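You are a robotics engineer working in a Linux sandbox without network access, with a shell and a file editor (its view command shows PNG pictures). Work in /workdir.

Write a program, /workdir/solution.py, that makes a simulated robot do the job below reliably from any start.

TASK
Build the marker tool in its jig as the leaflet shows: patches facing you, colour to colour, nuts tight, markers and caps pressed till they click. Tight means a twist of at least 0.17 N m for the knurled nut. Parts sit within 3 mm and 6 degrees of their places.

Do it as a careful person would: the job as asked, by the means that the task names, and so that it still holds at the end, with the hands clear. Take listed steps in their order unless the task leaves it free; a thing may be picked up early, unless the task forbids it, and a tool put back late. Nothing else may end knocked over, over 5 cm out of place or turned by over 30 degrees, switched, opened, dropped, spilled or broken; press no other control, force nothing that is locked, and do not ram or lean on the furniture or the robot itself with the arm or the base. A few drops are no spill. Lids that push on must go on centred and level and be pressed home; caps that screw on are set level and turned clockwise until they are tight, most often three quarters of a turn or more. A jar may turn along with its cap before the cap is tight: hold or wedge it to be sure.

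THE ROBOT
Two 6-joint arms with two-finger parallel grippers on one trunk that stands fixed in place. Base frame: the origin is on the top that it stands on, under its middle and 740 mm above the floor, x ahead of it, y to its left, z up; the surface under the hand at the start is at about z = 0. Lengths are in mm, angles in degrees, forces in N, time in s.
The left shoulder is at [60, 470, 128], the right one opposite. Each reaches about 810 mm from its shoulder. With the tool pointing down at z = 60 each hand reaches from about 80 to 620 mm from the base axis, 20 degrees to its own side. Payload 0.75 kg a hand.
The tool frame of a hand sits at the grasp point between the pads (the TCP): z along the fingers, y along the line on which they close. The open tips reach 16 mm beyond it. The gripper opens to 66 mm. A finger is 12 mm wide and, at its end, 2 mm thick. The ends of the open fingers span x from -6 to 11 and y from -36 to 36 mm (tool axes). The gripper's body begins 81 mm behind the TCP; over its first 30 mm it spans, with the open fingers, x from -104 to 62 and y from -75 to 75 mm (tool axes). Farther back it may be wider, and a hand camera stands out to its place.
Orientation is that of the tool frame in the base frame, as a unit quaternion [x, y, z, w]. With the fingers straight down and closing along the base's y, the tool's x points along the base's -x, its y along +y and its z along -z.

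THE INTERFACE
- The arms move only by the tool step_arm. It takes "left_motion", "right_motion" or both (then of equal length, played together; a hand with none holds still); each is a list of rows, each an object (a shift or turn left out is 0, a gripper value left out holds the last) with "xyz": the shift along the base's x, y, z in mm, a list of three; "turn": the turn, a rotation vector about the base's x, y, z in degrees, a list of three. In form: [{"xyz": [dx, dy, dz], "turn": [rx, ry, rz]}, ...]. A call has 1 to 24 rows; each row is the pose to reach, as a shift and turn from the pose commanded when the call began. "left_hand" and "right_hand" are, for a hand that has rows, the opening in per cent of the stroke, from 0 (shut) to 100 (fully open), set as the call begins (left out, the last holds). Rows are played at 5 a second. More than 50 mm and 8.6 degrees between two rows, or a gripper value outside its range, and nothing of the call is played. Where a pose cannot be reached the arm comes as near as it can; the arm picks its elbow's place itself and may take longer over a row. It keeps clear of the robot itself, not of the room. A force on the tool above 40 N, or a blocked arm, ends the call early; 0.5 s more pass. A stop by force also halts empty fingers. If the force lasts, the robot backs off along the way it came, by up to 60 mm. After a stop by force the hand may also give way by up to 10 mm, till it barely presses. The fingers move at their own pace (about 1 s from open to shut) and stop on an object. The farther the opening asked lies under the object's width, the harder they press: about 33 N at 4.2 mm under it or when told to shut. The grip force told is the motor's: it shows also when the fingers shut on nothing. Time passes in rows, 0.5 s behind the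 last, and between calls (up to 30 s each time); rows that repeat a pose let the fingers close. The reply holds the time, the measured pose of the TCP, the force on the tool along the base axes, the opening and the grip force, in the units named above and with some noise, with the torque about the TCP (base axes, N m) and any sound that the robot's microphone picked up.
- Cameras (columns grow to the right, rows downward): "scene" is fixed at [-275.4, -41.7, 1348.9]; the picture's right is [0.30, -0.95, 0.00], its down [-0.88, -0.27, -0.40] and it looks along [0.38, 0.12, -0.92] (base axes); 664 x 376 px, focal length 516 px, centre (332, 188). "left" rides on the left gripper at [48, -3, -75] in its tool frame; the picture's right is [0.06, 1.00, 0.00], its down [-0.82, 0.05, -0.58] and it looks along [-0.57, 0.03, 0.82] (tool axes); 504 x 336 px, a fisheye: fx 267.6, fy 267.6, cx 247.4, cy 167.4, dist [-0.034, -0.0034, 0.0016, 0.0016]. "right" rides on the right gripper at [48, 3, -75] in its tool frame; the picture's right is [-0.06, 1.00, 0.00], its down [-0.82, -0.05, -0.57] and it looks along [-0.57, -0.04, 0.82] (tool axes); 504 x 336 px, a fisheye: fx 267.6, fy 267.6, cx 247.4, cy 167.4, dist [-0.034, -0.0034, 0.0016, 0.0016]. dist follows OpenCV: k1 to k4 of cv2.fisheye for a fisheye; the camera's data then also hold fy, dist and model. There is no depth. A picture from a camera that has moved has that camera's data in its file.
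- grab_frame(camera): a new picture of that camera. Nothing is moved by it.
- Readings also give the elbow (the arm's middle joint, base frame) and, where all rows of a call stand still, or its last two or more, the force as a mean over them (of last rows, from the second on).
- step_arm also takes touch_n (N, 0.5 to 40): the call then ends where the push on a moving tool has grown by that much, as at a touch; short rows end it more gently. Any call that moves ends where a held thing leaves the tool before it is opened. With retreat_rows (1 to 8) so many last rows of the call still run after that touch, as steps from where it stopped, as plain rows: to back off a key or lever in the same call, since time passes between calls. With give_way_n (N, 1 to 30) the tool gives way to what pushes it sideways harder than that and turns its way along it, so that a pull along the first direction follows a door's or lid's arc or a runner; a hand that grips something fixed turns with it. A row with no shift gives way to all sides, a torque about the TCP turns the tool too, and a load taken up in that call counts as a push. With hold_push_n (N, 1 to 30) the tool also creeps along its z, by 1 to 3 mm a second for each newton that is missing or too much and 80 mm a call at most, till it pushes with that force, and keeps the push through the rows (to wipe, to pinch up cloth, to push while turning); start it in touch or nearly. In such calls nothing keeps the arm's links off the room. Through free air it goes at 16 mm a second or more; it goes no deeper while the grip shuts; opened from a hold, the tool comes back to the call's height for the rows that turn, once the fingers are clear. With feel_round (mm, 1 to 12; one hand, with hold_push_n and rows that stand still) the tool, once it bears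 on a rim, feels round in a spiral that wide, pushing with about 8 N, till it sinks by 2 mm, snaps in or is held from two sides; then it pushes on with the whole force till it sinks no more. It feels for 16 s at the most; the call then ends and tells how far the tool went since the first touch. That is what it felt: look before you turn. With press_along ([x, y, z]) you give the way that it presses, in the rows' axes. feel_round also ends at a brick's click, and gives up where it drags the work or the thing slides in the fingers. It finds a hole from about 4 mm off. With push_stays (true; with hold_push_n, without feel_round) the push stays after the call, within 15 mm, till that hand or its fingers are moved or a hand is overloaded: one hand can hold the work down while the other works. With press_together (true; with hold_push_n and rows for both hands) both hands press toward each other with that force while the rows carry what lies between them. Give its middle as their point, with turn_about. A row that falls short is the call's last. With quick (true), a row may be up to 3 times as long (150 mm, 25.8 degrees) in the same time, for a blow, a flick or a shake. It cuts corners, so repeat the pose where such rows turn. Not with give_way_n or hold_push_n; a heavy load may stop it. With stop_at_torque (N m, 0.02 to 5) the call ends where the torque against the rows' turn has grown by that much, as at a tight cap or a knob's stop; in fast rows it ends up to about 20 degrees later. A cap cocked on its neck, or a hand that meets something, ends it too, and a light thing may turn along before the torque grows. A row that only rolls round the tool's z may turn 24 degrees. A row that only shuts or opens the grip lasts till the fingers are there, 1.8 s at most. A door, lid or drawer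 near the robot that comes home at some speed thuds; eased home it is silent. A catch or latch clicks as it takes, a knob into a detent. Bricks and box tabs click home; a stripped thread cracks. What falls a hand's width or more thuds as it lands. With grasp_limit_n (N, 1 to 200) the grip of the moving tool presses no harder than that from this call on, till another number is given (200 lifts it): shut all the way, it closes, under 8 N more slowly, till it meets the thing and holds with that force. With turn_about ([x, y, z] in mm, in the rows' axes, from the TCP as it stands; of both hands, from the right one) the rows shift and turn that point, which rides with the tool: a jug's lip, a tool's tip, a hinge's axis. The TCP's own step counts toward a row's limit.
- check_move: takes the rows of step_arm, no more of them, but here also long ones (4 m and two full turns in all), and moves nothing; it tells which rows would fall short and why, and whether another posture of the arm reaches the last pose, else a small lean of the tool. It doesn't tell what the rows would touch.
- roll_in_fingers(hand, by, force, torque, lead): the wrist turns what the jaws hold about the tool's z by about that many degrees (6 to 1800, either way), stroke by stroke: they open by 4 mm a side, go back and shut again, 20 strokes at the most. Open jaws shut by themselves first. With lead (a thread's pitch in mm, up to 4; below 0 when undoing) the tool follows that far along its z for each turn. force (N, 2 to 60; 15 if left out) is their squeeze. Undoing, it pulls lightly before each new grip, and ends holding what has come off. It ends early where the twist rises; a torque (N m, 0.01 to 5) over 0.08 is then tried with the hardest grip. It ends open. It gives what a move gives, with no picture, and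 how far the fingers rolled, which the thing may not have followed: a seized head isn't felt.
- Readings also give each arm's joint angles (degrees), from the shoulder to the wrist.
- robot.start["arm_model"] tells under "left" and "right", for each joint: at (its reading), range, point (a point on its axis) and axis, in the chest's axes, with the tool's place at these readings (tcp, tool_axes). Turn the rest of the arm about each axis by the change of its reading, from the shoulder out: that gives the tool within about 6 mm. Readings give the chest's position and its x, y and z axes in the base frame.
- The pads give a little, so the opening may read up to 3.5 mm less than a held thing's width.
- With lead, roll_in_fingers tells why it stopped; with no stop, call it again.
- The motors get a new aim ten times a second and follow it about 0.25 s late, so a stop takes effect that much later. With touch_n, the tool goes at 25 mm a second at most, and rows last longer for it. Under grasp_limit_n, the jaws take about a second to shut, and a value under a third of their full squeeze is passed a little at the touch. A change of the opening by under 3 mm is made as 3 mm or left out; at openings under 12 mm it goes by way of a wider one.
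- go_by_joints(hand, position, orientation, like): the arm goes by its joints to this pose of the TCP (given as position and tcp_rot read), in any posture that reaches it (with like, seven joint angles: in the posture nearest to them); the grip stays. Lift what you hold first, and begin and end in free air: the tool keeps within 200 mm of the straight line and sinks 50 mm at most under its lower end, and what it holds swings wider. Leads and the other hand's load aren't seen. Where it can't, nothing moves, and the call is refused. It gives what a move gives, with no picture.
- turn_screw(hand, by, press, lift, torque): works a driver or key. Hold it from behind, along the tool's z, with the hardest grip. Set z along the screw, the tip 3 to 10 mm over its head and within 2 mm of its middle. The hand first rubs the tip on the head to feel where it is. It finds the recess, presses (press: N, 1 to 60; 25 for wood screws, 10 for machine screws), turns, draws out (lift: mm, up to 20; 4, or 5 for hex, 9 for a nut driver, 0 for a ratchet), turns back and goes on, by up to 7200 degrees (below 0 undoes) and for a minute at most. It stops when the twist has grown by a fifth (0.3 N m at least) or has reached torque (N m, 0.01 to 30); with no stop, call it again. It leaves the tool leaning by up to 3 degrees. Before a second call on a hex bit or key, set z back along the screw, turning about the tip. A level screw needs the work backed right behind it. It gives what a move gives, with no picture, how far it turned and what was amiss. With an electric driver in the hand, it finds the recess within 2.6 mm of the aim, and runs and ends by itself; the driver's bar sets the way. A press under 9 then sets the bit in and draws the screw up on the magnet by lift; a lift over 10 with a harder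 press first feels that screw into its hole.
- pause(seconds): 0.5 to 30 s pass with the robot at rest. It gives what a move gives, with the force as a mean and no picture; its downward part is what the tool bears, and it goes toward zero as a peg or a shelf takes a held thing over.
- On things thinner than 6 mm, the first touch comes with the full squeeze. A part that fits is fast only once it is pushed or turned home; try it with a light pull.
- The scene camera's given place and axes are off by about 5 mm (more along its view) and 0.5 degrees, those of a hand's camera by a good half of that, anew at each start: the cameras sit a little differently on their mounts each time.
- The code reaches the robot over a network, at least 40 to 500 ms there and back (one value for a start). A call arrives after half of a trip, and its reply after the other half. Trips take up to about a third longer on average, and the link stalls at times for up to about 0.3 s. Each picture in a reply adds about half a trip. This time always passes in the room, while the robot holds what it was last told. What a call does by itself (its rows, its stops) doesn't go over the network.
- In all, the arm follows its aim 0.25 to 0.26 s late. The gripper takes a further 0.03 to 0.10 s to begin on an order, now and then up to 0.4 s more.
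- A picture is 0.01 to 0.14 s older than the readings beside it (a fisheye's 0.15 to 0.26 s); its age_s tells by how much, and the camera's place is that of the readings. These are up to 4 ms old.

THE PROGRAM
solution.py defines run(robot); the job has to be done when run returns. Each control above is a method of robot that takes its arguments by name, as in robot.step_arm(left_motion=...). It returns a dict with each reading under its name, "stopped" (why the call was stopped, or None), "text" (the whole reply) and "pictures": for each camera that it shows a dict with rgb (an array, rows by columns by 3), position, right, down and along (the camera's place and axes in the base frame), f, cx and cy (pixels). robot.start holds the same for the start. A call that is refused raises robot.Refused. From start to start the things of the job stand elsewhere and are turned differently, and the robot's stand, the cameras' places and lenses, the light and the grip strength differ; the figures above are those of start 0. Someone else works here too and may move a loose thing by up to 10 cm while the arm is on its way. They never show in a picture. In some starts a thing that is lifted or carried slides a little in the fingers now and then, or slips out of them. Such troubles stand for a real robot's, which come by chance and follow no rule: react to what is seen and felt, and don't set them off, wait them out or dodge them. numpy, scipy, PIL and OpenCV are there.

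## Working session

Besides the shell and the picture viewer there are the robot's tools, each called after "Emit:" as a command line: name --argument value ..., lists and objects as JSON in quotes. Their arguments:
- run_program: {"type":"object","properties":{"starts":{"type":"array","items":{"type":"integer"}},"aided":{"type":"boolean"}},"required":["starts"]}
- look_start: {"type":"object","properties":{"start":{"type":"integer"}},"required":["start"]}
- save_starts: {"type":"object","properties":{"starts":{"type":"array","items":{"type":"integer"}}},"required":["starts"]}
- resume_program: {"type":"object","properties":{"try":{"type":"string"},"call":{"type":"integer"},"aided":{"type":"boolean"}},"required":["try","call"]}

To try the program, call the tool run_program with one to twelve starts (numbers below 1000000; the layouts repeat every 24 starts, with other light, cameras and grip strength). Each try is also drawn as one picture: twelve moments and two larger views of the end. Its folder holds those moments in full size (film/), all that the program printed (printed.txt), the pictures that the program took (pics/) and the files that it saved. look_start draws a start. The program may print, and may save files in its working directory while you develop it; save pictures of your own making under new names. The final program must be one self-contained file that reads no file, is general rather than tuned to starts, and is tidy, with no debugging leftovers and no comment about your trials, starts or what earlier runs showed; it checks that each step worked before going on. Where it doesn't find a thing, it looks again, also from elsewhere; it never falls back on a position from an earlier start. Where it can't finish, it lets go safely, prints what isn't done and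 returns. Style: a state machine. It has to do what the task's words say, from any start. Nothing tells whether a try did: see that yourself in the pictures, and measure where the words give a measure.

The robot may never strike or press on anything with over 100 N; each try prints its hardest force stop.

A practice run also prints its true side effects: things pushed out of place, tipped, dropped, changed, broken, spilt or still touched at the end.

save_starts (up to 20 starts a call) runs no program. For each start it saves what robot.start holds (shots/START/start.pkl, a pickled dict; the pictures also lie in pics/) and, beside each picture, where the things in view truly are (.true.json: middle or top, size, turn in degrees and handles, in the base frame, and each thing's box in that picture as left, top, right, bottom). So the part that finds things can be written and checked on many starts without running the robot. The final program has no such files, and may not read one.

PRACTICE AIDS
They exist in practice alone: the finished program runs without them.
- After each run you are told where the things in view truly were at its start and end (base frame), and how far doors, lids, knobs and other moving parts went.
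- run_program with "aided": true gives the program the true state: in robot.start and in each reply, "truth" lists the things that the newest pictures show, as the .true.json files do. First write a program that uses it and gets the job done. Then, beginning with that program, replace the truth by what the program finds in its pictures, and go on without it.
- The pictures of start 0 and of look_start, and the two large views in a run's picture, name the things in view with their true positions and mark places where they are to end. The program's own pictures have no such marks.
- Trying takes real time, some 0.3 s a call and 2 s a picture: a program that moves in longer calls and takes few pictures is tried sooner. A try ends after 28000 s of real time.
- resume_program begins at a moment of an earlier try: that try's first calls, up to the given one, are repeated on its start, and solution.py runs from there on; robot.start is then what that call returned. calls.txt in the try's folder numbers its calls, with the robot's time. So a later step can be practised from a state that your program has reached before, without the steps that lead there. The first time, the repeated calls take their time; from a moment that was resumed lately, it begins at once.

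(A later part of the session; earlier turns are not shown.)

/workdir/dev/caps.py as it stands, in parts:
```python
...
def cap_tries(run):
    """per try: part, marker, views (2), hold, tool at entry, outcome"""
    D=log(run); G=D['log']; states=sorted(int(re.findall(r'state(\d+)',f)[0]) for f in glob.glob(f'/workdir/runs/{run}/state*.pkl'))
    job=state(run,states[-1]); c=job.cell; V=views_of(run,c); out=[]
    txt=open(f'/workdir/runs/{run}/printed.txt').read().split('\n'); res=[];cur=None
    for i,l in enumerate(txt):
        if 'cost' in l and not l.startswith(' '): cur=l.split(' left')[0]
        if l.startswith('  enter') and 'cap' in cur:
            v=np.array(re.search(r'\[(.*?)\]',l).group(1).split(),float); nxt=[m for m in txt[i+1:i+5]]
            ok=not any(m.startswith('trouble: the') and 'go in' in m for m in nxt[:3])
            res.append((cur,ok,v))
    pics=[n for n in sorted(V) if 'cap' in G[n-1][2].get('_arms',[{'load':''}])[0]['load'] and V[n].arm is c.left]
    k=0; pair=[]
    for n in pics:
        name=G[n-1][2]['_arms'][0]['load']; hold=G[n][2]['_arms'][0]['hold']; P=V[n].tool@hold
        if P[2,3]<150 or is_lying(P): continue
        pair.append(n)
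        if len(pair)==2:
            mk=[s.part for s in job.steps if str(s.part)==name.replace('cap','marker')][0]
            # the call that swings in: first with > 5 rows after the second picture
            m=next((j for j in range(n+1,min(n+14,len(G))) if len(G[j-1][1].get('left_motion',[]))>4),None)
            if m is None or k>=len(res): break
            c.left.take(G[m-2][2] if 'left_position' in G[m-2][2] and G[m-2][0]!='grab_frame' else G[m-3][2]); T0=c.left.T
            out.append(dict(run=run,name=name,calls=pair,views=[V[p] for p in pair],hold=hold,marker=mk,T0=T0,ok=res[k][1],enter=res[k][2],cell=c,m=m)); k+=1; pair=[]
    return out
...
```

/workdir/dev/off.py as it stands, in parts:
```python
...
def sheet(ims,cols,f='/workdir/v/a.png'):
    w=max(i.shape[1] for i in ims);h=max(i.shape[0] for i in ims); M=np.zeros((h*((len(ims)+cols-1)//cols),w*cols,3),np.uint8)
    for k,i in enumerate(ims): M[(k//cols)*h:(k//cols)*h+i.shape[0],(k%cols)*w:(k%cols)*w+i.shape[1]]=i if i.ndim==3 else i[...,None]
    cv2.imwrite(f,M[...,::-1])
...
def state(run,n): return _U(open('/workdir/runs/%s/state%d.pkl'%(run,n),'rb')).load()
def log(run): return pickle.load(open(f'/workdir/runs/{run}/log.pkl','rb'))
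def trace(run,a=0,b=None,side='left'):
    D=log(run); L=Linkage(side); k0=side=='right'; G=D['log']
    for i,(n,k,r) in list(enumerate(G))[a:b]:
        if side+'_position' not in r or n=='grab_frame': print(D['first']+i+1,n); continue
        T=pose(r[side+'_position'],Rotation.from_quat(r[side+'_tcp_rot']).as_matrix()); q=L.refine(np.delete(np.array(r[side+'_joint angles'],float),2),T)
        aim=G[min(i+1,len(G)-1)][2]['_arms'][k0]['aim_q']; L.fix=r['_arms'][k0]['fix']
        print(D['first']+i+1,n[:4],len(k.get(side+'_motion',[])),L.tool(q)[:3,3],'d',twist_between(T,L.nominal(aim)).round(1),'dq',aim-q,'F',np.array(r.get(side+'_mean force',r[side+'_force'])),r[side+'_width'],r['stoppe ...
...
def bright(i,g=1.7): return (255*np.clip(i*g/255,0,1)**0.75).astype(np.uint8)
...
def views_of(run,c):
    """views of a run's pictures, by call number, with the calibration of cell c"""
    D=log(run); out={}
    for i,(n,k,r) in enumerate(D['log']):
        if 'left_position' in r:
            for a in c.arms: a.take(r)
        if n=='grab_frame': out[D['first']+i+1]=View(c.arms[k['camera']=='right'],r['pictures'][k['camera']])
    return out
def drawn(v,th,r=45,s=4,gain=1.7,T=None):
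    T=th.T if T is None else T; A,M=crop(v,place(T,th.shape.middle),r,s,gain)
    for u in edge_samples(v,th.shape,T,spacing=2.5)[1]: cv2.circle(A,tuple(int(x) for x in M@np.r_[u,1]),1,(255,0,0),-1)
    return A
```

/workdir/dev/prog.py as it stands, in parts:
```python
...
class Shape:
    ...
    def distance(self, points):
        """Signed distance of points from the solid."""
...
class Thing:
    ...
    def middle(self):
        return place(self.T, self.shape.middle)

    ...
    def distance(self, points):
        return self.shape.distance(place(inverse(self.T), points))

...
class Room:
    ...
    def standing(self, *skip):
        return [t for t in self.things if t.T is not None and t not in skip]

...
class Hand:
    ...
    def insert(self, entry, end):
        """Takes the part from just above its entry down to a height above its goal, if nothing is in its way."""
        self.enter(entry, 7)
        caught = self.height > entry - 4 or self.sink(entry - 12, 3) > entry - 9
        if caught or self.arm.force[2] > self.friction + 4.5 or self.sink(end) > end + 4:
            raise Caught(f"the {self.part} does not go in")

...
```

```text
the marker tool is built
real 1283 s cpu 173 s

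start 284: the program ran to its end; ended at 1306 s after 756 calls; force stops 0; side effects: none; picture: runs/067_start284/film.png
truly, at the start (base frame, mm): tool housing middle [330.0, 143.0, 49.0], turned -2.0 degrees; retaining plate middle [278.0, 410.0, 21.0], turned -92.0 degrees; coil spring middle [175.0, 538.0, 15.0], turned 35.0 degrees; orange plunger middle [63.0, 311.0, 25.0], turned 77.0 degrees; coil spring middle [235.0, 550.0, 15.0], turned 13.0 degrees; purple plunger middle [406.0, 472.0, 25.0], turned -58.0 degrees; coil spring middle [129.0, 183.0, 15.0], turned -171.0 degrees; teal plunger middle [372.0, 355.0, 25.0], turned -150.0 degrees; orange marker middle [341.0, -78.0, 69.0], turned 90.0 degrees; orange marker cap middle [77.0, -12.0, 8.0], turned -79.0 degrees; purple marker middle [340.0, -130.0, 69.0], turned 90.0 degrees; purple marker cap middle [401.0, 242.0, 8.0], turned -90.0 degrees; teal marker middle [341.0, -26.0, 69.0], turned 90.0 degrees; teal marker cap middle [135.0, 8.0, 8.0], turned 20.0 degrees; knurled nut middle [212.0, -45.0, 8.0], turned 133.0 degrees; knurled nut middle [402.0, -121.0, 8.0], turned 143.0 degrees
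truly, at the end (base frame, mm): tool housing middle [220.0, 164.0, 59.0], turned -90.0 degrees; retaining plate middle [220.0, 164.0, 95.0], turned -90.0 degrees; orange plunger middle [219.0, 195.0, 81.0], turned -124.0 degrees; purple plunger middle [220.0, 164.0, 81.0], turned -142.0 degrees; teal plunger middle [220.0, 134.0, 81.0], turned 151.0 degrees; orange marker middle [219.0, 195.0, 127.0], turned 31.0 degrees; orange marker cap middle [219.0, 195.0, 175.0], turned 61.0 degrees; purple marker middle [220.0, 164.0, 127.0], turned 2.0 degrees; purple marker cap middle [220.0, 164.0, 175.0], turned 16.0 degrees; teal marker middle [220.0, 134.0, 127.0], turned 91.0 degrees; teal marker cap middle [220.0, 134.0, 175.0], turned 2.0 degrees; knurled nut middle [220.0, 231.0, 108.0], turned -180.0 degrees; knurled nut middle [220.0, 99.0, 108.0], turned -134.0 degrees; contour slice middle [275.0, -360.0, 31.0], turned -91.0 degrees; contour slice middle [385.0, -360.0, 43.0], turned -89.0 degrees; peg board middle [247.0, 411.0, 10.0], turned -92.0 degrees
83 -0.07 -0.19  0.1 ] 0.77 14.8 1
  hold [-0.62  0.42 -0.82 -0.09 -0.2   0.13] 0.77 14.8 2
  anchor [0.   1.45 1.64] 0.63
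  anchor goal [ 0.6  -1.34  0.  ] 4.76
  hold [-0.61  0.44 -0.82 -0.11 -0.24  0.16] 0.76 14.8 3
  anchor [-0.    1.6   1.62] 0.62
  anchor goal [ 0.63 -1.48  0.  ] 4.76
  aligned [ 0.08 -0.36  1.04] [ 0.22  0.55 -0.28]
  enter 13 [ 0.71 -1.01 12.4   1.13  1.77 -0.32] [-3.4  2.6  0.2]
  sink 8 [ 0.1   0.57  8.04  0.03  0.01 -0.21] [ 9.8 -8.7  0.9]
  sink 4 [-0.15  0.02  3.77 -0.1   0.19 -0.13] [ 2.2 -1.2  4.3]
  sink -1 [-0.1  -0.4   0.28 -0.35  0.19 -0.08] [ 4.3 -2.1  8.9]
  HEARD snap
  press 10 [-0.21 -0.84 -0.97 -0.25  0.56 -0.03] [ 1.77 -0.31 15.  ] None
  drift [0. 0. 0.] 0.0
  check [ 0.64 -1.01 -0.12  0.06  0.    0.  ] 0.71
[697 t=1196] purple cap
  inspect orange cap [ 77.43 -11.22   9.66] [ 0.2  -0.98  0.  ] 2 0.96
orange cap right aside cost 8.6 lean 90 66 66
  pick orange cap [-0.44  1.59 -1.96  0.03  0.01 -0.35] 1.16
  pick orange cap [-0.26  0.   -0.21 -0.06 -0.01  0.01] 1.07
  grip 48.2 [ 0.78  0.97 -0.04 -0.14 -0.39 -0.03]
  hold [ 1.02 -0.   -1.08  0.06 -0.   -0.17] 0.81 48.2 1
  hold [ 0.96 -0.   -0.94  0.1  -0.   -0.22] 0.8 48.2 2
  sink -0.3 [-0.29  1.68  1.29  0.64 -0.07  0.26] [ -3.  -18.3   2.5]
[720 t=1242] orange cap
  inspect orange cap [139.96 -20.9    9.17] [1.   0.01 0.  ] 2 0.9
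orange cap left  cost 14.7 lean 55 35.2 35.2
  pick orange cap [-0.28  1.06  0.12 -0.    0.5  -0.  ] 0.99
  pick orange cap [ 0.08  0.06  0.17 -0.    0.12  0.03] 1.06
  grip 14.8 [ 0.95 -0.09 -0.1   0.16  0.19 -0.08]
  hold [-0.7   0.63 -1.95 -0.37  0.21  0.52] 0.77 14.8 1
  hold [-0.66  0.67 -1.9  -0.42  0.24  0.6 ] 0.7 14.8 2
  anchor [0.   0.78 2.17] 0.53
  anchor goal [ 0.57 -0.59  0.  ] 4.78
  hold [-0.64  0.66 -1.9  -0.42  0.26  0.6 ] 0.66 14.8 3
  anchor [0.   1.23 3.32] 0.48
  anchor goal [ 0.52 -1.65  0.  ] 4.78
  aligned [-0.34 -0.17 -0.12] [ 0.11  1.   -0.57]
  enter 13 [ 0.52 -0.92 11.8   0.77  2.5  -0.6 ] [-4.8  2.9 -0.9]
  sink 8 [ 0.51 -0.51  8.7   0.05 -0.14  0.02] [ 9.4 -2.9  0.7]
  sink 4 [ 0.2  -0.6   4.39 -0.06  0.07  0.06] [ 1.  -1.1  5.2]
  sink -1 [-0.01 -0.3   0.04 -0.05  0.06  0.1 ] [ 0.8 -0.5  6. ]
  press 10 [-0.29 -1.51 -0.39 -0.39  0.32  0.11] [ 1.13  1.1  13.34] None
  HEARD snap
  press 16 [-0.13 -2.01 -1.47 -0.4   0.67  0.43] [-0.89  2.41 17.07] None
  drift [ 0.15 -0.24 -0.01] 0.46
  check [ 0.52  0.77  0.07 -0.22  0.15  0.  ] 0.65
[755 t=1300] orange cap
the marker tool is built
real 1368 s cpu 198 s

start 285: the program ran to its end; ended at 1283 s after 772 calls; force stops 0; side effects: none; picture: runs/067_start285/film.png
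truly, at the start (base frame, mm): tool housing middle [306.0, 169.0, 49.0], turned 122.0 degrees; retaining plate middle [296.0, 405.0, 21.0], turned -90.0 degrees; coil spring middle [154.0, 188.0, 10.0], turned 86.0 degrees; orange plunger middle [356.0, 486.0, 25.0], turned 37.0 degrees; coil spring middle [63.0, 188.0, 15.0], turned -150.0 degrees; purple plunger middle [365.0, 425.0, 25.0], turned -79.0 degrees; coil spring middle [360.0, 315.0, 15.0], turned 29.0 degrees; teal plunger middle [77.0, 281.0, 25.0], turned 57.0 degrees; orange marker middle [319.0, -90.0, 69.0], turned 55.0 degrees; orange marker cap middle [362.0, 37.0, 8.0], turned -123.0 degrees; purple marker middle [289.0, -132.0, 69.0], turned 55.0 degrees; purple marker cap middle [98.0, 190.0, 8.0], turned 141.0 degrees; teal marker middle [349.0, -48.0, 69.0], turned 55.0 degrees; teal marker cap middle [264.0, -194.0, 8.0], turned 22.0 degrees; knurled nut middle [113.0, 87.0, 8.0], turned 63.0 degrees; knurled nut middle [76.0, -57.0, 8.0], turned -175.0 degrees
truly, at the end (base frame, mm): tool housing middle [220.0, 165.0, 59.0], turned -90.0 degrees; retaining plate middle [220.0, 165.0, 95.0], turned -90.0 degrees; orange plunger middle [220.0, 194.0, 81.0], turned -16.0 degrees; purple plunger middle [219.0, 165.0, 81.0], turned -118.0 degrees; teal plunger middle [220.0, 134.0, 81.0], turned 57.0 degrees; orange marker middle [220.0, 194.0, 127.0], turned 2.0 degrees; orange marker cap middle [220.0, 194.0, 175.0], turned 136.0 degrees; purple marker middle [219.0, 165.0, 127.0], turned 2.0 degrees; purple marker cap middle [219.0, 165.0, 175.0], turned -105.0 degrees; teal marker middle [220.0, 134.0, 127.0], turned 76.0 degrees; teal marker cap middle [220.0, 134.0, 175.0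], turned 0.0 degrees; knurled nut middle [220.0, 231.0, 108.0], turned -22.0 degrees; knurled nut middle [220.0, 99.0, 108.0], turned 75.0 degrees; contour slice middle [275.0, -360.0, 31.0], turned -91.0 degrees; peg board middle [265.0, 405.0, 10.0], turned -90.0 degrees; contour slice middle [385.0, -360.0, 43.0], turned -89.0 degrees
01  0.31] 0.67 14.4 2
  anchor [-0.    0.06  2.02] 0.58
  anchor goal [ 0.03 -0.15  0.  ] 4.45
  hold [-0.63  0.57 -0.79 -0.32  0.03  0.46] 0.57 14.4 3
  anchor [0.   0.27 2.3 ] 0.59
  anchor goal [ 0.17 -0.43  0.  ] 4.45
  aligned [ 0.2  -0.18  0.4 ] [-0.11  0.25 -0.26]
  enter 13 [ 1.03 -0.73 12.6   0.72  1.48 -0.23] [-4.4  2.2  0.6]
  sink 8 [-0.41 -0.62  8.06  0.26  0.31  0.22] [ 8.2 -4.   0.6]
  sink 4 [-0.22  0.02  4.37  0.2  -0.05  0.57] [0.8 1.7 3.9]
  sink -1 [ 0.08 -0.27  0.29 -0.07  0.14  0.3 ] [0.1 1.5 5.9]
  press 10 [-0.2  -1.09 -0.18 -0.21  0.42  0.44] [-0.42  2.43 11.91] None
  HEARD snap
  press 16 [-0.21 -1.56 -0.74 -0.45  0.56  0.47] [-2.91  0.77 16.32] None
  drift [-0.13 -0.93  0.81] 0.54
  check [ 0.76 -0.21 -0.69 -0.24 -0.09 -0.  ] 0.66
[708 t=1179] purple cap
  inspect orange cap [363.59  39.39   9.04] [ 0.84 -0.55  0.  ] 2 0.72
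orange cap left aside cost 4.9 lean 100 35.2 35.2
  pick orange cap [ 0.58 -0.17 -0.35  0.08  0.13  0.3 ] 0.92
  pick orange cap [0.07 0.24 0.2  0.07 0.11 0.06] 0.86
  grip 14.4 [-0.55  1.51  0.59  0.24 -0.04 -0.02]
  hold [0.34 0.74 0.04 0.05 0.2  0.27] 0.66 14.4 1
  hold [0.35 0.64 0.24 0.03 0.05 0.17] 0.59 14.4 2
  sink -0.3 [ 0.01 -1.14  1.31  0.13 -0.14 -0.14] [ 1.4  0.3 12.2]
[736 t=1225] orange cap
  inspect orange cap [336.65 239.13   9.39] [-0.01 -1.   -0.  ] 2 0.88
orange cap left  cost 12.9 lean 55 35.2 35.2
  pick orange cap [ 0.13 -0.19 -0.8  -0.04  0.    0.47] 0.99
  pick orange cap [ 0.07  0.09  0.18  0.01 -0.   -0.03] 1.02
  grip 14.0 [-0.55  0.84  0.85 -0.24 -0.43 -0.03]
  hold [-0.44  0.56 -0.52 -0.16 -0.08  0.22] 0.79 14.0 1
  hold [-0.39  0.61 -0.44 -0.24 -0.07  0.33] 0.73 14.0 2
  anchor [-0.    1.18  2.08] 0.62
  anchor goal [ 0.94 -0.73  0.  ] 3.1
  hold [-0.34  0.64 -0.45 -0.28 -0.02  0.39] 0.69 14.0 3
  anchor [-0.    1.78  2.27] 0.69
  anchor goal [ 1.39 -1.16  0.  ] 3.88
  aligned [0.19 0.06 0.02] [ 0.07 -0.07  0.19]
  enter 13 [ 1.06 -0.39 14.12  0.52  0.84  0.14] [-0.1 -0.8  3.4]
  sink 8 [-2.72  1.54  8.02  0.28  0.23  0.1 ] [ 9.  -4.7  0.7]
  sink 4 [-0.29  0.82  3.8   0.25 -0.25  0.07] [-2.4  2.8  1.8]
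  sink -1 [-0.96 -0.11  0.33  0.08 -0.05 -0.03] [-0.7 -0.5  5.9]
  press 10 [-1.44 -1.31  0.14 -0.61  0.33  0.17] [ 1.69 -0.06 14.08] None
  HEARD snap
  press 16 [-2.95 -1.15 -1.02 -0.69  0.88  0.07] [-0.67 -0.24 16.04] None
  drift [-0.02 -0.96  0.69] 0.55
  check [ 1.08  0.49 -0.48 -0.08  0.12 -0.  ] 0.69
[771 t=1277] orange cap
the marker tool is built
real 1298 s cpu 175 s
```

```bash
cd /workdir; for r in runs/067*; do echo "$r: $(grep -E '^trouble' $r/printed.txt | sed 's/trouble: the //; s/orange //; s/teal //; s/purple //' | cut -c1-70 | sort | uniq -c | tr -s ' ' | tr '\n' ';')"; done; grep -n -B8 -A6 -E "force on the tool|stopped.*force" runs/067_start269/printed.txt | cut -c1-200 | head -50; cat > /tmp/t10.py <<'E'
import sys,re; sys.path.insert(0,'/workdir/dev')
from off import *
D=log('067_start269')
for i,(n,k,r) in enumerate(D['log']):
    if r.get('stopped') and 'torque grew' not in r['stopped']: print(i+1,n,r['stopped'][:150])
J=state('067_start269',483); c=J.cell; p=J.part; print(p.T)
for t in c.room.standing(p):
    d=t.distance(p.middle[None])[0]
    if d<120: print(t,t.middle,round(d))
V=views_of('067_start269',c); print([k for k in V if k>455])
sheet([drawn(V[k],p,60,3) for k in V if k>469],3)
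E
python3 /tmp/t10.py
```

```text
runs/067_start263:  2 nut lies the other way round; 1 plunger does not go in;
runs/067_start265:  2 cap does not go in; 1 cap is not where it was thought to be; 1 housing is not seated; 4 nut does not go onto its stud; 1 spring is not where it was thought to be;
runs/067_start267:  1 cap does not go in; 1 cap is not where it was thought to be; 2 nut does not go onto its stud; 4 nut is held up above its place; 1 nut is not seated; 2 nut is not where it was; 1 nut is not where it was thought to be;
runs/067_start269:  1 nut lies the other way round; 1 plunger does not go in; 1 right arm was stopped: stopped in row 7 (right hand): the held thing l; 1 spring does not go in; 8 trouble: there is no way to take the nut;
runs/067_start271:  1 cap is not where it was; 1 spring does not go in;
runs/067_start273:  3 cap does not go in; 2 plate does not go in; 1 plunger does not go in;
runs/067_start275:  2 spring does not go in;
runs/067_start277:  1 cap does not go in; 1 cap is not where it was; 2 nut does not go onto its stud; 1 nut is not seated; 3 spring does not go in;
runs/067_start280:  1 cap does not go in; 1 plunger does not go in; 1 spring is not where it was thought to be;
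runs/067_start282:  1 nut does not go onto its stud;
runs/067_start284:  1 marker does not go in; 1 spring does not go in;
runs/067_start285:  1 plate does not go in;
264 step_arm stopped in row 9 (left hand): the force on the tool passed its limit at 43 N (the readings are from after the stop); the commanded pose is now the mea
466 step_arm stopped in row 7 (right hand): the held thing left the tool; the commanded pose is now the measured one
[[  1.     0.    -0.   443.72]
 [  0.    -1.    -0.   -67.39]
 [ -0.     0.    -1.    12.02]
 [  0.     0.     0.     1.  ]]
orange marker [366.68 -71.68  67.77] 72
purple marker [ 369.37 -123.61   67.6 ] 88
teal marker [363.98 -19.75  67.94] 88
leaflet [608.29 129.1   93.43] 7
marker rack [336.71 -73.06  18.52] 52
[456, 460, 462, 472, 474, 476, 478, 481]
```

View /workdir/v/a.png

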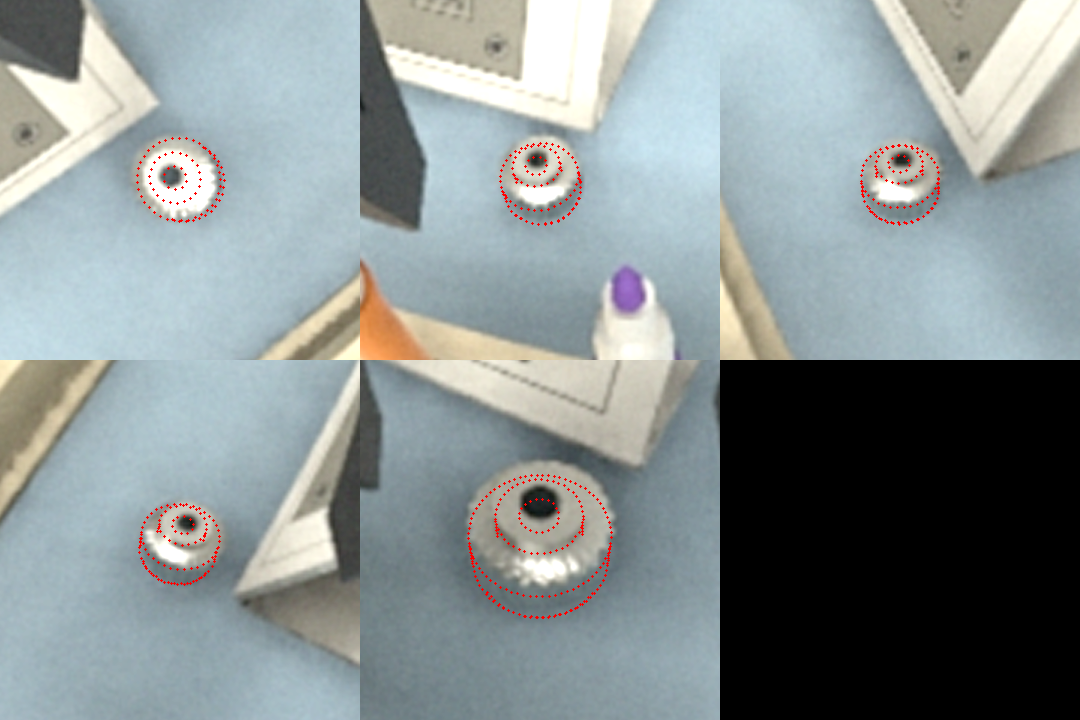

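```bash
cd /workdir && grep -nE "^\[" runs/067_start269/printed.txt | sed -n 6,14p; sed -n '/^\[24[0-9] /,/^\[[0-9]* t=.*plunger/p' runs/067_start269/printed.txt | head -40; echo ------263; grep -n -B6 -A10 "other way round" runs/067_start263/printed.txt | cut -c1-160 | head -70
```

```text
73:[168 t=304] spring
93:[207 t=368] spring
113:[241 t=422] spring
146:[283 t=483] teal plunger
166:[304 t=516] purple plunger
186:[333 t=557] orange plunger
210:[361 t=598] plate
249:[456 t=758] nut
255:[469 t=783] nut
[241 t=422] spring
teal plunger left  cost 4.5 lean 0 38 38
  pick teal plunger [ 2.03 -0.77 -0.38 -0.33 -0.13 -0.13] 0.88
  pick teal plunger [ 0.11 -0.34 -0.67 -0.21  0.15 -0.05] 0.88
  grip 16.6 [ 0.35 -0.82  0.67 -0.19  0.23  0.01]
  hold [-1.28  0.06 -0.    0.51 -0.19 -0.  ] 0.77 16.6 1
  hold [-1.13  0.08 -0.12  0.55 -0.1  -0.  ] 0.74 16.6 2
  drift [-0.36 -2.27  0.42] 0.85
  anchor [-0.02  0.21  0.04] 0.78
  anchor goal [-0.1  -1.97  0.42] 4.17
  hold [-1.06  0.07 -0.17  0.56 -0.05 -0.  ] 0.72 16.6 3
  drift [-0.36 -2.19  0.3 ] 0.83
  anchor [-0.04  0.15 -0.16] 0.77
  anchor goal [-0.14 -1.95  0.06] 4.17
  aligned [ 0.12 -0.24  0.82] [ 0.87 -0.1  -0.12]
  enter 26.5 [ 0.15 -0.27 26.96  1.85  0.23 -0.19] [-2.5  4.9  0.8]
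  sink 21.5 [ 0.64 -1.18 23.37 -0.1   0.11 -0.06] [ 3.  -8.2  3.3]
  sink 0 [ 1.4  -4.31 22.19 -1.91 -0.98 -0.19] [-0.1  0.1  1.8]
trouble: the teal plunger does not go in
  hold [ 0.38  0.05 -0.07 -0.07  0.55  0.02] 0.7 16.6 1
  drift [-0.16 -2.26  0.9 ] 0.85
  anchor [-0.05  0.16  0.09] 0.77
  anchor goal [ 0.14 -1.92  0.96] 3.99
  hold [ 0.39  0.1  -0.1  -0.11  0.55  0.02] 0.73 16.6 2
  drift [-0.17 -2.45  0.86] 0.82
  anchor [-0.05  0.13  0.05] 0.73
  anchor goal [ 0.13 -2.1   0.9 ] 3.99
  aligned [-0.18  0.28  0.57] [0.76 0.26 0.12]
  enter 26.5 [-0.38  0.18 27.1   1.58  0.74  0.04] [-1.9  3.   1.7]
  sink 21.5 [ 0.07 -0.65 21.31 -0.05  0.12 -0.05] [  3.3 -10.4   0.2]
  sink 0 [ 0.49 -1.01  0.84  0.04  0.17  0.11] [1.5 0.3 4.4]
  drift [ 0.02 -2.48  0.55] 0.74
  check [-0.01  0.07 -0.26  0.09 -0.14 -0.  ] 0.63
[283 t=483] teal plunger
------263
225-  drift [-0.12  1.16  0.46] 0.77
226-  drift [-0.96  1.03 -0.78] 0.64
227-  check [-0.32  0.34 -0.07  0.03 -0.21  0.  ] 0.6
228-[400 t=800] nut
229-nut left  cost 4.0 lean 0 43.2 43.2
230-  pick nut [ 1.76 -0.04  0.15 -0.18  0.24  0.  ] 0.77
231:trouble: the nut lies the other way round
232-[405 t=814] nut
233-nut left aside cost 18.1 lean 140 43.2 43.2
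234-  pick nut [-0.27  1.52  0.11  0.12 -0.14 -0.01] 0.45
235:trouble: the nut lies the other way round
236-[409 t=851] nut
237-nut left  cost 4.0 lean 0 43.2 43.2
238-  pick nut [ 0.25 -1.22  0.01  0.09 -0.11  0.  ] 0.77
239-  pick nut [ 0.05  0.1   0.03  0.15 -0.2   0.  ] 0.82
240-  grip 21.5 [ 1.04  0.66  0.21 -0.03  0.33 -0.06]
241-  hold [-0.03  0.87 -0.3  -0.13  0.41 -0.  ] 0.7 21.5 1
242-  hold [-0.03  0.74 -0.33  0.19  0.5   0.  ] 0.73 21.5 2
243-  drift [1.74 0.47 0.42] 0.88
244-  anchor [-0.05 -0.06  0.04] 0.88
245-  anchor goal [1.65 0.27 0.37] 4.19
```

```bash
cd /workdir && sed -n '/^\[.*\] plate/,/^\(teal\|orange\|purple\) marker /p' runs/067_start267/printed.txt | grep -vE "^  (roll|drift|anchor \[)" | cut -c1-130 | head -150
```

```text
[280 t=485] plate
nut left  cost 4.1 lean 0 43.2 43.2
  pick nut [ 0.23 -0.5  -0.04 -0.17  0.02  0.  ] 0.73
  pick nut [-0.24 -0.16  0.06 -0.06  0.14 -0.01] 0.71
  grip 22.2 [ 0.58  0.02  0.34 -0.09  0.34  0.07]
  hold [ 0.26  0.3  -0.25  0.4   0.05 -0.  ] 0.65 22.2 1
  hold [ 0.32  0.09 -0.22  0.86  0.34  0.  ] 0.62 22.2 2
  anchor goal [-0.61 -0.36  0.64] 4.05
  hold [ 0.42  0.17 -0.15  0.66  0.72  0.01] 0.64 22.2 3
  anchor goal [-0.49 -0.32  0.65] 4.16
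  aligned [-0.08  0.29 -0.14] [1.04 0.46 0.1 ]
  enter 4.0 [-0.13 -0.18  6.13  1.22  0.59  0.28] [-3.5  3.8  2. ]
  nudge 1.05 [-1.57  0.08  6.02] [-7.23 13.89 -0.86]
  nut [  -0.46   -0.4     6.34    1.36    1.18 -112.08] 0.63 [-4.07  1.69 21.6 ]
  nut [-0.4  -0.51  6.72 -0.33 -1.46 -0.  ] 0.63 [ 0.74  1.21 22.63]
  nut [-0.38 -0.26  5.83 -0.47 -1.4  -0.  ] 0.63 [ 0.06 -0.26 23.86]
  nut [-0.42 -0.44  4.77 -0.59 -1.41  0.  ] 0.63 [ 0.7  -0.06 23.98]
  nut [-0.29 -0.4   4.08 -0.45 -1.35 -0.  ] 0.62 [-0.06  0.04 23.27]
  nut [-0.69 -0.35  2.96 -0.77 -1.17  0.  ] 0.63 [ 0.73 -0.01 23.59]
  nut [-0.56 -0.4   1.99 -0.35 -1.04 -0.  ] 0.6 [ 1.24 -0.21 24.74]
  nut [-0.58  0.96  1.87  1.15  0.53 -0.01] 0.58 [ 0.1  -1.64 23.33]
  nut [-1.    0.82 -0.19  1.62 -0.29  0.  ] 0.56 [ 2.11 -1.45 26.15]
  tighten [ 0.27  0.22  0.23  0.23  0.17  0.15  0.16  0.03  0.07 -0.01 -0.08  0.08  0.23  0.36  0.34] 0.31 21.4
  check [-1.3   0.69  3.96 -0.03 -0.23  0.  ] 0.49
  check [-0.7   0.44  0.6   0.07 -0.12  0.  ] 0.54
[387 t=659] nut
nut left  cost 7.7 lean 0 43.2 43.2
  pick nut [ 0.16 -0.79  0.04  0.04 -0.11 -0.  ] 0.51
  pick nut [ 0.02 -0.05  0.28  0.04 -0.35 -0.01] 0.59
  grip 21.4 [-0.34 -1.11 -3.22  0.67  0.01  0.15]
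  hold [-0.13  0.38  0.06 -0.07  0.43  0.01] 0.59 21.4 1
  hold [-0.13  0.38  0.07 -0.12  0.63  0.02] 0.64 21.4 2
  anchor goal [-0.51 -0.77  0.87] 3.89
  hold [-0.16  0.36  0.1  -0.1   0.64  0.02] 0.64 21.4 3
  anchor goal [-0.49 -0.58  0.76] 3.89
  aligned [ 0.41 -0.07 -0.12] [ 0.38  0.42 -0.08]
  enter 4.0 [ 0.86 -0.89  7.61  0.02  0.34  0.26] [-2.8  2.7  5.6]
  nudge 4.31 [0.86 2.69 8.76] [  5.02 -10.57  -0.17]
  nudge 7.79 [2.44 6.15 9.55] [ 5.02 -9.32 -1.42]
trouble: the nut does not go onto its stud
  hold [-0.1   0.28 -0.11  0.19  0.6   0.02] 0.59 22.6 3
  anchor goal [-0.58 -0.53  0.82] 3.63
  hold [ 0.52  0.18 -0.66  0.58 -1.18 -0.06] 0.63 21.4 1
  anchor goal [-0.59 -0.45  0.99] 6.0
  aligned [0.17 0.41 5.91] [0.31 0.64 0.12]
trouble: the nut is held up above its place
  hold [ 0.49  0.3  -0.52  0.29 -1.15 -0.05] 0.61 21.4 2
  sink -0.3 [-0.41 -1.69  0.54 -0.19  0.21 -0.38] [ 14.  -19.6  -1.2]
[437 t=748] nut
nut left  cost 7.8 lean 0 43.2 43.2
  pick nut [ 1.23  0.23 -0.08 -0.07 -0.05 -0.08] 0.62
  pick nut [-0.15  0.19 -0.01 -0.11 -0.03 -0.12] 0.63
  grip 21.4 [-1.62  1.42  4.97 -0.24 -0.38  0.05]
  hold [-1.38  0.28 -2.36  0.04 -0.96  0.01] 0.47 21.4 1
  hold [-1.3   0.21 -2.49  0.43 -0.95 -0.  ] 0.51 21.4 2
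  anchor goal [-0.34 -0.74  0.75] 3.61
  hold [-2.16  0.45 -2.69 -0.21 -4.01 -0.01] 0.63 21.4 3
  anchor goal [-0.24 -0.87  0.54] 6.0
  aligned [ 0.23 -0.35  5.8 ] [-0.8   0.03 -0.03]
trouble: the nut is held up above its place
  hold [-2.18  0.45 -2.66 -0.17 -4.   -0.01] 0.62 21.4 3
  anchor goal [-0.78  0.73  1.05] 3.51
  hold [-2.04  0.48 -2.82 -0.25 -3.86 -0.02] 0.57 21.4 3
  anchor goal [-0.91  0.61  0.93] 6.0
  aligned [ 0.01 -0.18  5.73] [-0.15  0.52 -0.05]
trouble: the nut is held up above its place
  hold [-0.37  0.43 -4.16 -0.16 -0.35  0.  ] 0.57 21.4 3
  sink -0.3 [ 0.96 -2.16 -0.62 -0.15  0.11  0.05] [ 3.7 -5.4  2.4]
[480 t=806] nut
nut left aside cost 5.0 lean 20 43.2 43.2
  pick nut [ 0.19  1.92 -0.   -0.   -0.   -0.02] 0.0
trouble: the nut is not where it was
[483 t=811] nut
  found nut [309.94 119.91  18.42]
[493 t=827] nut
nut left  cost 8.2 lean 0 43.2 43.2
  pick nut [ 1.85 -0.17 -0.04  0.1  -0.08  0.  ] 0.0
trouble: the nut is not where it was
[498 t=839] nut
  found nut [429.3   14.23  12.55]
[545 t=944] nut
  inspect nut [428.59  13.19  13.26] [0.8  0.59 0.1 ] 2 0.48
nut right aside cost 7.9 lean 100 43.2 43.2
  pick nut [ 1.39  1.99 -0.23  0.9  -2.49  3.46] 0.45
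  pick nut [ 0.27  0.01 -0.31  1.4  -1.26 -0.97] 0.4
  grip 21.4 [ 0.57  0.52  0.23  0.54 -0.2   0.25]
  hold [ 0.14  0.26 -0.79  0.06  0.22  0.39] 0.27 21.4 1
  hold [ 0.13  0.17 -0.73  0.01  0.17  0.09] 0.28 21.4 2
  sink -0.3 [ 0.75 -0.77 -0.04  0.23 -0.38 -0.2 ] [ 0.7 11.1 12.6]
[570 t=1012] nut
  inspect nut [121.41  39.25  12.01] [-1.    0.   -0.09] 2 0.26
trouble: the nut is not where it was thought to be
[576 t=1028] nut
  found nut [116.26  39.57  10.94]
[584 t=1042] nut
  inspect nut [116.58  39.18  10.9 ] [ 0.99 -0.01  0.11] 2 0.55
nut left aside cost 6.0 lean 40 43.2 43.2
  pick nut [ 0.09 -0.52  1.17 -0.05  5.05  0.78] 0.74
  pick nut [ 0.73 -0.07  0.62  0.01  1.41 -0.2 ] 0.75
  grip 21.4 [ 0.76 -1.    1.49 -0.18 -0.02 -0.12]
  hold [ 0.26  0.51 -0.17 -0.1   0.57 -0.1 ] 0.57 21.4 1
  hold [-0.19  0.47  0.1  -0.11  0.16 -0.1 ] 0.62 21.4 2
  sink -0.3 [-0.33  0.26  0.08  0.08 -0.09  0.02] [-1.   2.7  5.4]
[607 t=1079] nut
nut left  cost 4.3 lean 0 43.2 43.2
  pick nut [-0.72  0.74 -0.01  0.17 -0.07  0.  ] 0.66
  pick nut [-0.09  0.06  0.08  0.46  0.02  0.05] 0.68
  grip 21.4 [-0.72 -0.79 -0.62  0.33 -0.15  0.01]
  hold [ 0.31  0.29 -0.17  0.37 -0.23 -0.01] 0.63 21.4 1
  hold [ 0.33  0.31 -0.16  0.48 -0.22 -0.01] 0.68 21.4 2
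  anchor goal [-1.06 -0.02  0.54] 3.34
  hold [ 0.32  0.3  -0.18  0.54 -0.3  -0.01] 0.67 21.4 3
  anchor goal [-0.98  0.05  0.4 ] 6.0
  aligned [-0.    0.15  7.1 ] [ 0.01 -0.01  0.03]
trouble: the nut is held up above its place
  hold [ 0.39  0.32 -0.47  0.28 -0.73 -0.02] 0.67 21.4 3
  anchor goal [ 0.57 -0.17  0.32] 3.7
  hold [ 0.48  0.34 -0.72  0.1  -1.08 -0.02] 0.64 21.4 3
  anchor goal [ 0.9  -0.99 -2.17] 3.89
  aligned [ 0.2  -0.16  0.61] [ 0.03  0.29 -0.08]
  enter 1 [ 0.48 -0.66 11.   -0.34  0.06  0.08] [-4.   9.2 13.7]
  nudge 4.4 [-1.53  0.87 11.25] [  4.93 -10.04  -0.1 ]
  nudge 8.1 [-0.35  4.58 12.14] [ 4.79 -9.01 -1.02]
trouble: the nut does not go onto its stud
  check [ 0.06 -1.82  3.92  0.06 -0.07 -0.  ] 0.45
  check [-0.33 -0.74  6.46 -0.13  0.24 -0.  ] 0.52
trouble: the nut is not seated
[651 t=1145] nut
nut left  cost 4.5 lean 0 43.2 43.2
  pick nut [-0.37  0.39 -0.06 -0.12 -0.21  0.03] 0.74
  pick nut [-0.03 -0.12  0.1  -0.25 -0.21  0.04] 0.75
  grip 22.2 [ 0.34  0.32  0.02 -0.05  0.19 -0.26]
  nut [ -0.84  -0.09   8.73  -0.72  -0.26 -15.  ] 0.55 [ 1.78 -2.7  19.62]
  nut [-0.36 -1.76  6.94 -0.57 -1.08 -0.  ] 0.56 [-0.94  1.79 21.27]
  nut [ 0.27 -1.71  7.08 -0.4  -1.5  -0.  ] 0.6 [-0.74  1.91 20.65]
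  nut [-0.07 -1.84  5.69 -1.01 -0.72 -0.  ] 0.6 [-0.75  1.57 21.9 ]
  nut [ 0.19 -1.23  5.06  0.45 -1.4   0.  ] 0.59 [-0.4   1.51 22.17]
  nut [-0.02 -1.37  4.5  -0.06 -1.43  0.  ] 0.58 [-0.63  1.81 21.71]
  nut [-0.26 -1.27  2.93  0.04 -0.49  0.  ] 0.57 [-1.21  1.07 22.92]
  nut [ 0.19 -1.33  3.47 -0.81 -1.19  0.  ] 0.61 [ 7.77 -5.83 26.49]
  tighten [0.02 0.09 0.23 0.27 0.31 0.36] 0.31 21.4
  check [-0.68  0.33  1.48 -0.01 -0.16  0.  ] 0.53
[719 t=1262] nut
teal marker left  cost 4.5 lean 15 31.4 31.4
```

```bash
cd /workdir && cat > /tmp/t11.py <<'E'
import sys,re; sys.path.insert(0,'/workdir/dev')
from off import *
run='067_start267'
J=state(run,387); c=J.cell
V=views_of(run,c); ks=[k for k in V if 395<k<470]; print(ks)
trace(run,396,432)
sheet([bright(V[k].rgb) for k in ks[:6]],3)
E
python3 /tmp/t11.py | cut -c1-200
```

```text
[400, 403, 405, 419, 422, 432, 439, 441, 445, 448, 451, 461, 466]
397 step 2 [414.29  10.57  21.46] d [ 2.5 -2.7 18.5 -1.6 -1.1  0. ] dq [-0.05 -1.79  0.01 -0.02 -0.17  0.01] F [  7.4 -11.    1.3] 43.7 
398 step 5 [413.89  10.45  21.49] d [ 3.  -2.6 17.7 -1.5 -1.2 -0.1] dq [-0.06 -1.61 -0.17 -0.09 -0.12 -0.14] F [ 2.35 -4.24  0.28] 21.4 
399 step 7 [413.36  11.48  58.3 ] d [ 1.9 -2.   9.9 -0.7 -0.5 -0.1] dq [-0.05  0.11 -2.08  0.03  1.11 -0.15] F [-12.38  17.85  -2.36] 21.4 
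400 grab_frame
401 step 23 [266.19 150.27 158.  ] d [-1.1  0.3 13.9 -2.1 -1.  -0.5] dq [-0.   -2.14  0.17  0.25 -0.37 -0.55] F [ 6.09 -9.33  1.54] 21.4 
402 step 4 [267.63 151.07 142.25] d [ 0.2  0.   1.6 -0.5 -0.2 -0.2] dq [-0.08 -0.36  0.19  0.09 -0.32 -0.24] F [ 0.05 -0.93  3.89] 21.4 
403 grab_frame
404 step 3 [266.36 150.76 130.78] d [-1.2 -1.5  2.1 -0.6  0.  -0.3] dq [ 0.09 -0.31  0.01  0.36 -0.22 -0.28] F [ 0.78 -0.49  3.62] 21.4 
405 grab_frame
406 step 2 [265.94 150.79 130.33] d [ 0.6 -1.6  9.9 -1.3 -0.7  0.1] dq [ 0.   -1.12 -0.43  0.09  0.1   0.08] F [-0.7 -0.8 -1.3] 21.4 
407 step 2 [266.35 150.29 130.42] d [ 1.3 -1.6  9.5 -1.4 -0.8  0.4] dq [-0.04 -1.14 -0.29 -0.03 -0.2   0.41] F [-0.2  0.   0.2] 21.4 
408 step 6 [266.8  149.56 127.27] d [ 0.8 -0.4 -0.4  0.4  0.1 -0.2] dq [-0.03  0.39 -0.47 -0.07  0.47 -0.2 ] F [-2.8  2.7  5.6] 21.4 
409 step 21 [264.88 152.53 127.46] d [ 1.8 -0.4  1.6  0.  -0.1 -0.1] dq [-0.14  0.11 -0.46 -0.11  0.3  -0.22] F [-1.3  0.1  7.7] 21.4 
410 step 4 [265.57 156.85 128.39] d [ 0.9  0.8 13.  -1.7 -1.   0.1] dq [-0.18 -1.95  0.06  0.01 -0.09 -0.12] F [  5.02 -10.57  -0.17] 21.4 
411 step 4 [267.16 160.35 129.17] d [-0.6  0.9 12.  -1.5 -1.2  0. ] dq [ 0.11 -2.    0.29 -0.23 -0.17  0.2 ] F [ 5.02 -9.32 -1.42] 21.4 
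412 step 24 [267.22 151.02 126.81] d [ 1.8 -2.1  5.5 -0.9 -0.3  0.4] dq [-0.13 -0.38 -0.54  0.14 -0.01  0.25] F [-4.8  7.2 -2.3] 21.4 
413 step 24 [266.05 155.15 126.72] d [ 1.4 -0.3 14.1 -2.  -1.   1.7] dq [-0.2  -1.95 -0.15  0.11 -0.11  1.49] F [ 5.6 -9.4 -0.4] 22.6 
414 step 2 [266.22 155.21 126.66] d [ 0.9 -1.1  9.4 -1.2 -0.8  0.4] dq [ 0.02 -1.16 -0.29 -0.11 -0.01  0.44] F [ 0.4 -2.5 -1.4] 22.6 
415 step 7 [265.66 156.35 159.46] d [ 1.3 -1.6 17.6 -2.2 -1.2  0.4] dq [-0.09 -1.8  -1.02  0.1   0.37  0.29] F [ 0.6  -0.4  -5.97] 22.6 
416 step 24 [266.32 150.9  160.1 ] d [-0.5  0.5 12.9 -1.7 -1.2 -0.4] dq [ 0.09 -1.93  0.08 -0.14 -0.28 -0.31] F [ 5.3 -9.1  1.1] 22.6 
417 step 4 [266.49 150.58 160.  ] d [-0.7  0.6 12.6 -1.8 -0.9 -0.3] dq [-0.03 -1.9   0.09  0.17 -0.24 -0.33] F [ 5.49 -8.25  1.49] 22.6 
418 step 4 [267.03 151.34 143.08] d [ 0.8 -0.2  1.  -0.4 -0.1  0. ] dq [-0.17 -0.17  0.05  0.16 -0.26 -0.18] F [-0.19 -1.37  3.63] 22.6 
419 grab_frame
420 step 4 [266.55 150.4  135.54] d [-0.9 -0.8 -3.  -0.1 -0.1 -0.2] dq [ 0.19  0.14  0.41 -0.05 -0.65 -0.01] F [ 1.64 -0.91 15.78] 21.4 
421 step 2 [266.4  150.21 137.93] d [ 0.6 -1.6 10.  -1.4 -0.4 -0.2] dq [-0.14 -1.1  -0.47  0.39  0.08 -0.4 ] F [-3.9  7.4 -7.5] 21.4 
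422 grab_frame
423 step 2 [266.52 149.29 135.63] d [-0.5 -1.3 -3.9  0.4  0.1 -0.1] dq [ 0.2   0.62 -0.06 -0.08 -0.13  0.15] F [-3.1  5.9 10.1] 21.4 
424 step 2 [266.68 149.14 135.53] d [-0.8 -0.5 -6.2  0.6  0.6 -0.1] dq [ 0.05  0.85  0.07  0.19 -0.1  -0.14] F [-4.1  8.  11. ] 21.4 
425 step 2 [266.75 149.12 135.49] d [-0.6 -0.7 -8.1  0.8  0.8  0.1] dq [-0.03  1.18 -0.02  0.34 -0.04  0.02] F [-4.4  9.4 12.4] 21.4 
426 step 2 [266.94 148.8  135.46] d [ -0.8  -0.6 -10.2   1.    1.    0.1] dq [-0.04  1.43  0.06  0.38 -0.1  -0.07] F [-6.1 10.2 14.4] 21.4 
427 step 2 [266.08 149.66 135.84] d [-0.2 -1.3  7.1 -1.2 -0.3 -0.2] dq [-0.07 -0.91 -0.17  0.38 -0.12 -0.38] F [-1.6  1.9 -2.7] 21.4 
428 step 2 [266.72 148.97 135.4 ] d [ 0.2 -1.1  0.6 -0.1  0.1  0. ] dq [-0.01  0.11 -0.27  0.13  0.07 -0.03] F [-3.1  6.5  3.8] 21.4 
429 step 5 [266.91 147.43 151.32] d [ 1.  -0.5 16.5 -2.  -1.   0.2] dq [-0.16 -1.87 -0.68  0.15  0.33  0.01] F [-0.74  0.47 -5.74] 21.4 
430 step 23 [414.42  11.32  61.92] d [ 1.5 -1.1  9.6 -0.8 -0.6  0.5] dq [-0.06 -0.59 -0.65  0.    0.25  0.47] F [-12.35  16.73  -2.62] 21.4 
431 step 5 [412.61  10.38  30.1 ] d [ 2.7 -5.  31.2 -2.8 -2.  -0.2] dq [ 0.05 -3.2   0.4   0.02 -0.66 -0.08] F [ 14.43 -20.26  -1.13] 21.4 
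432 grab_frame
```

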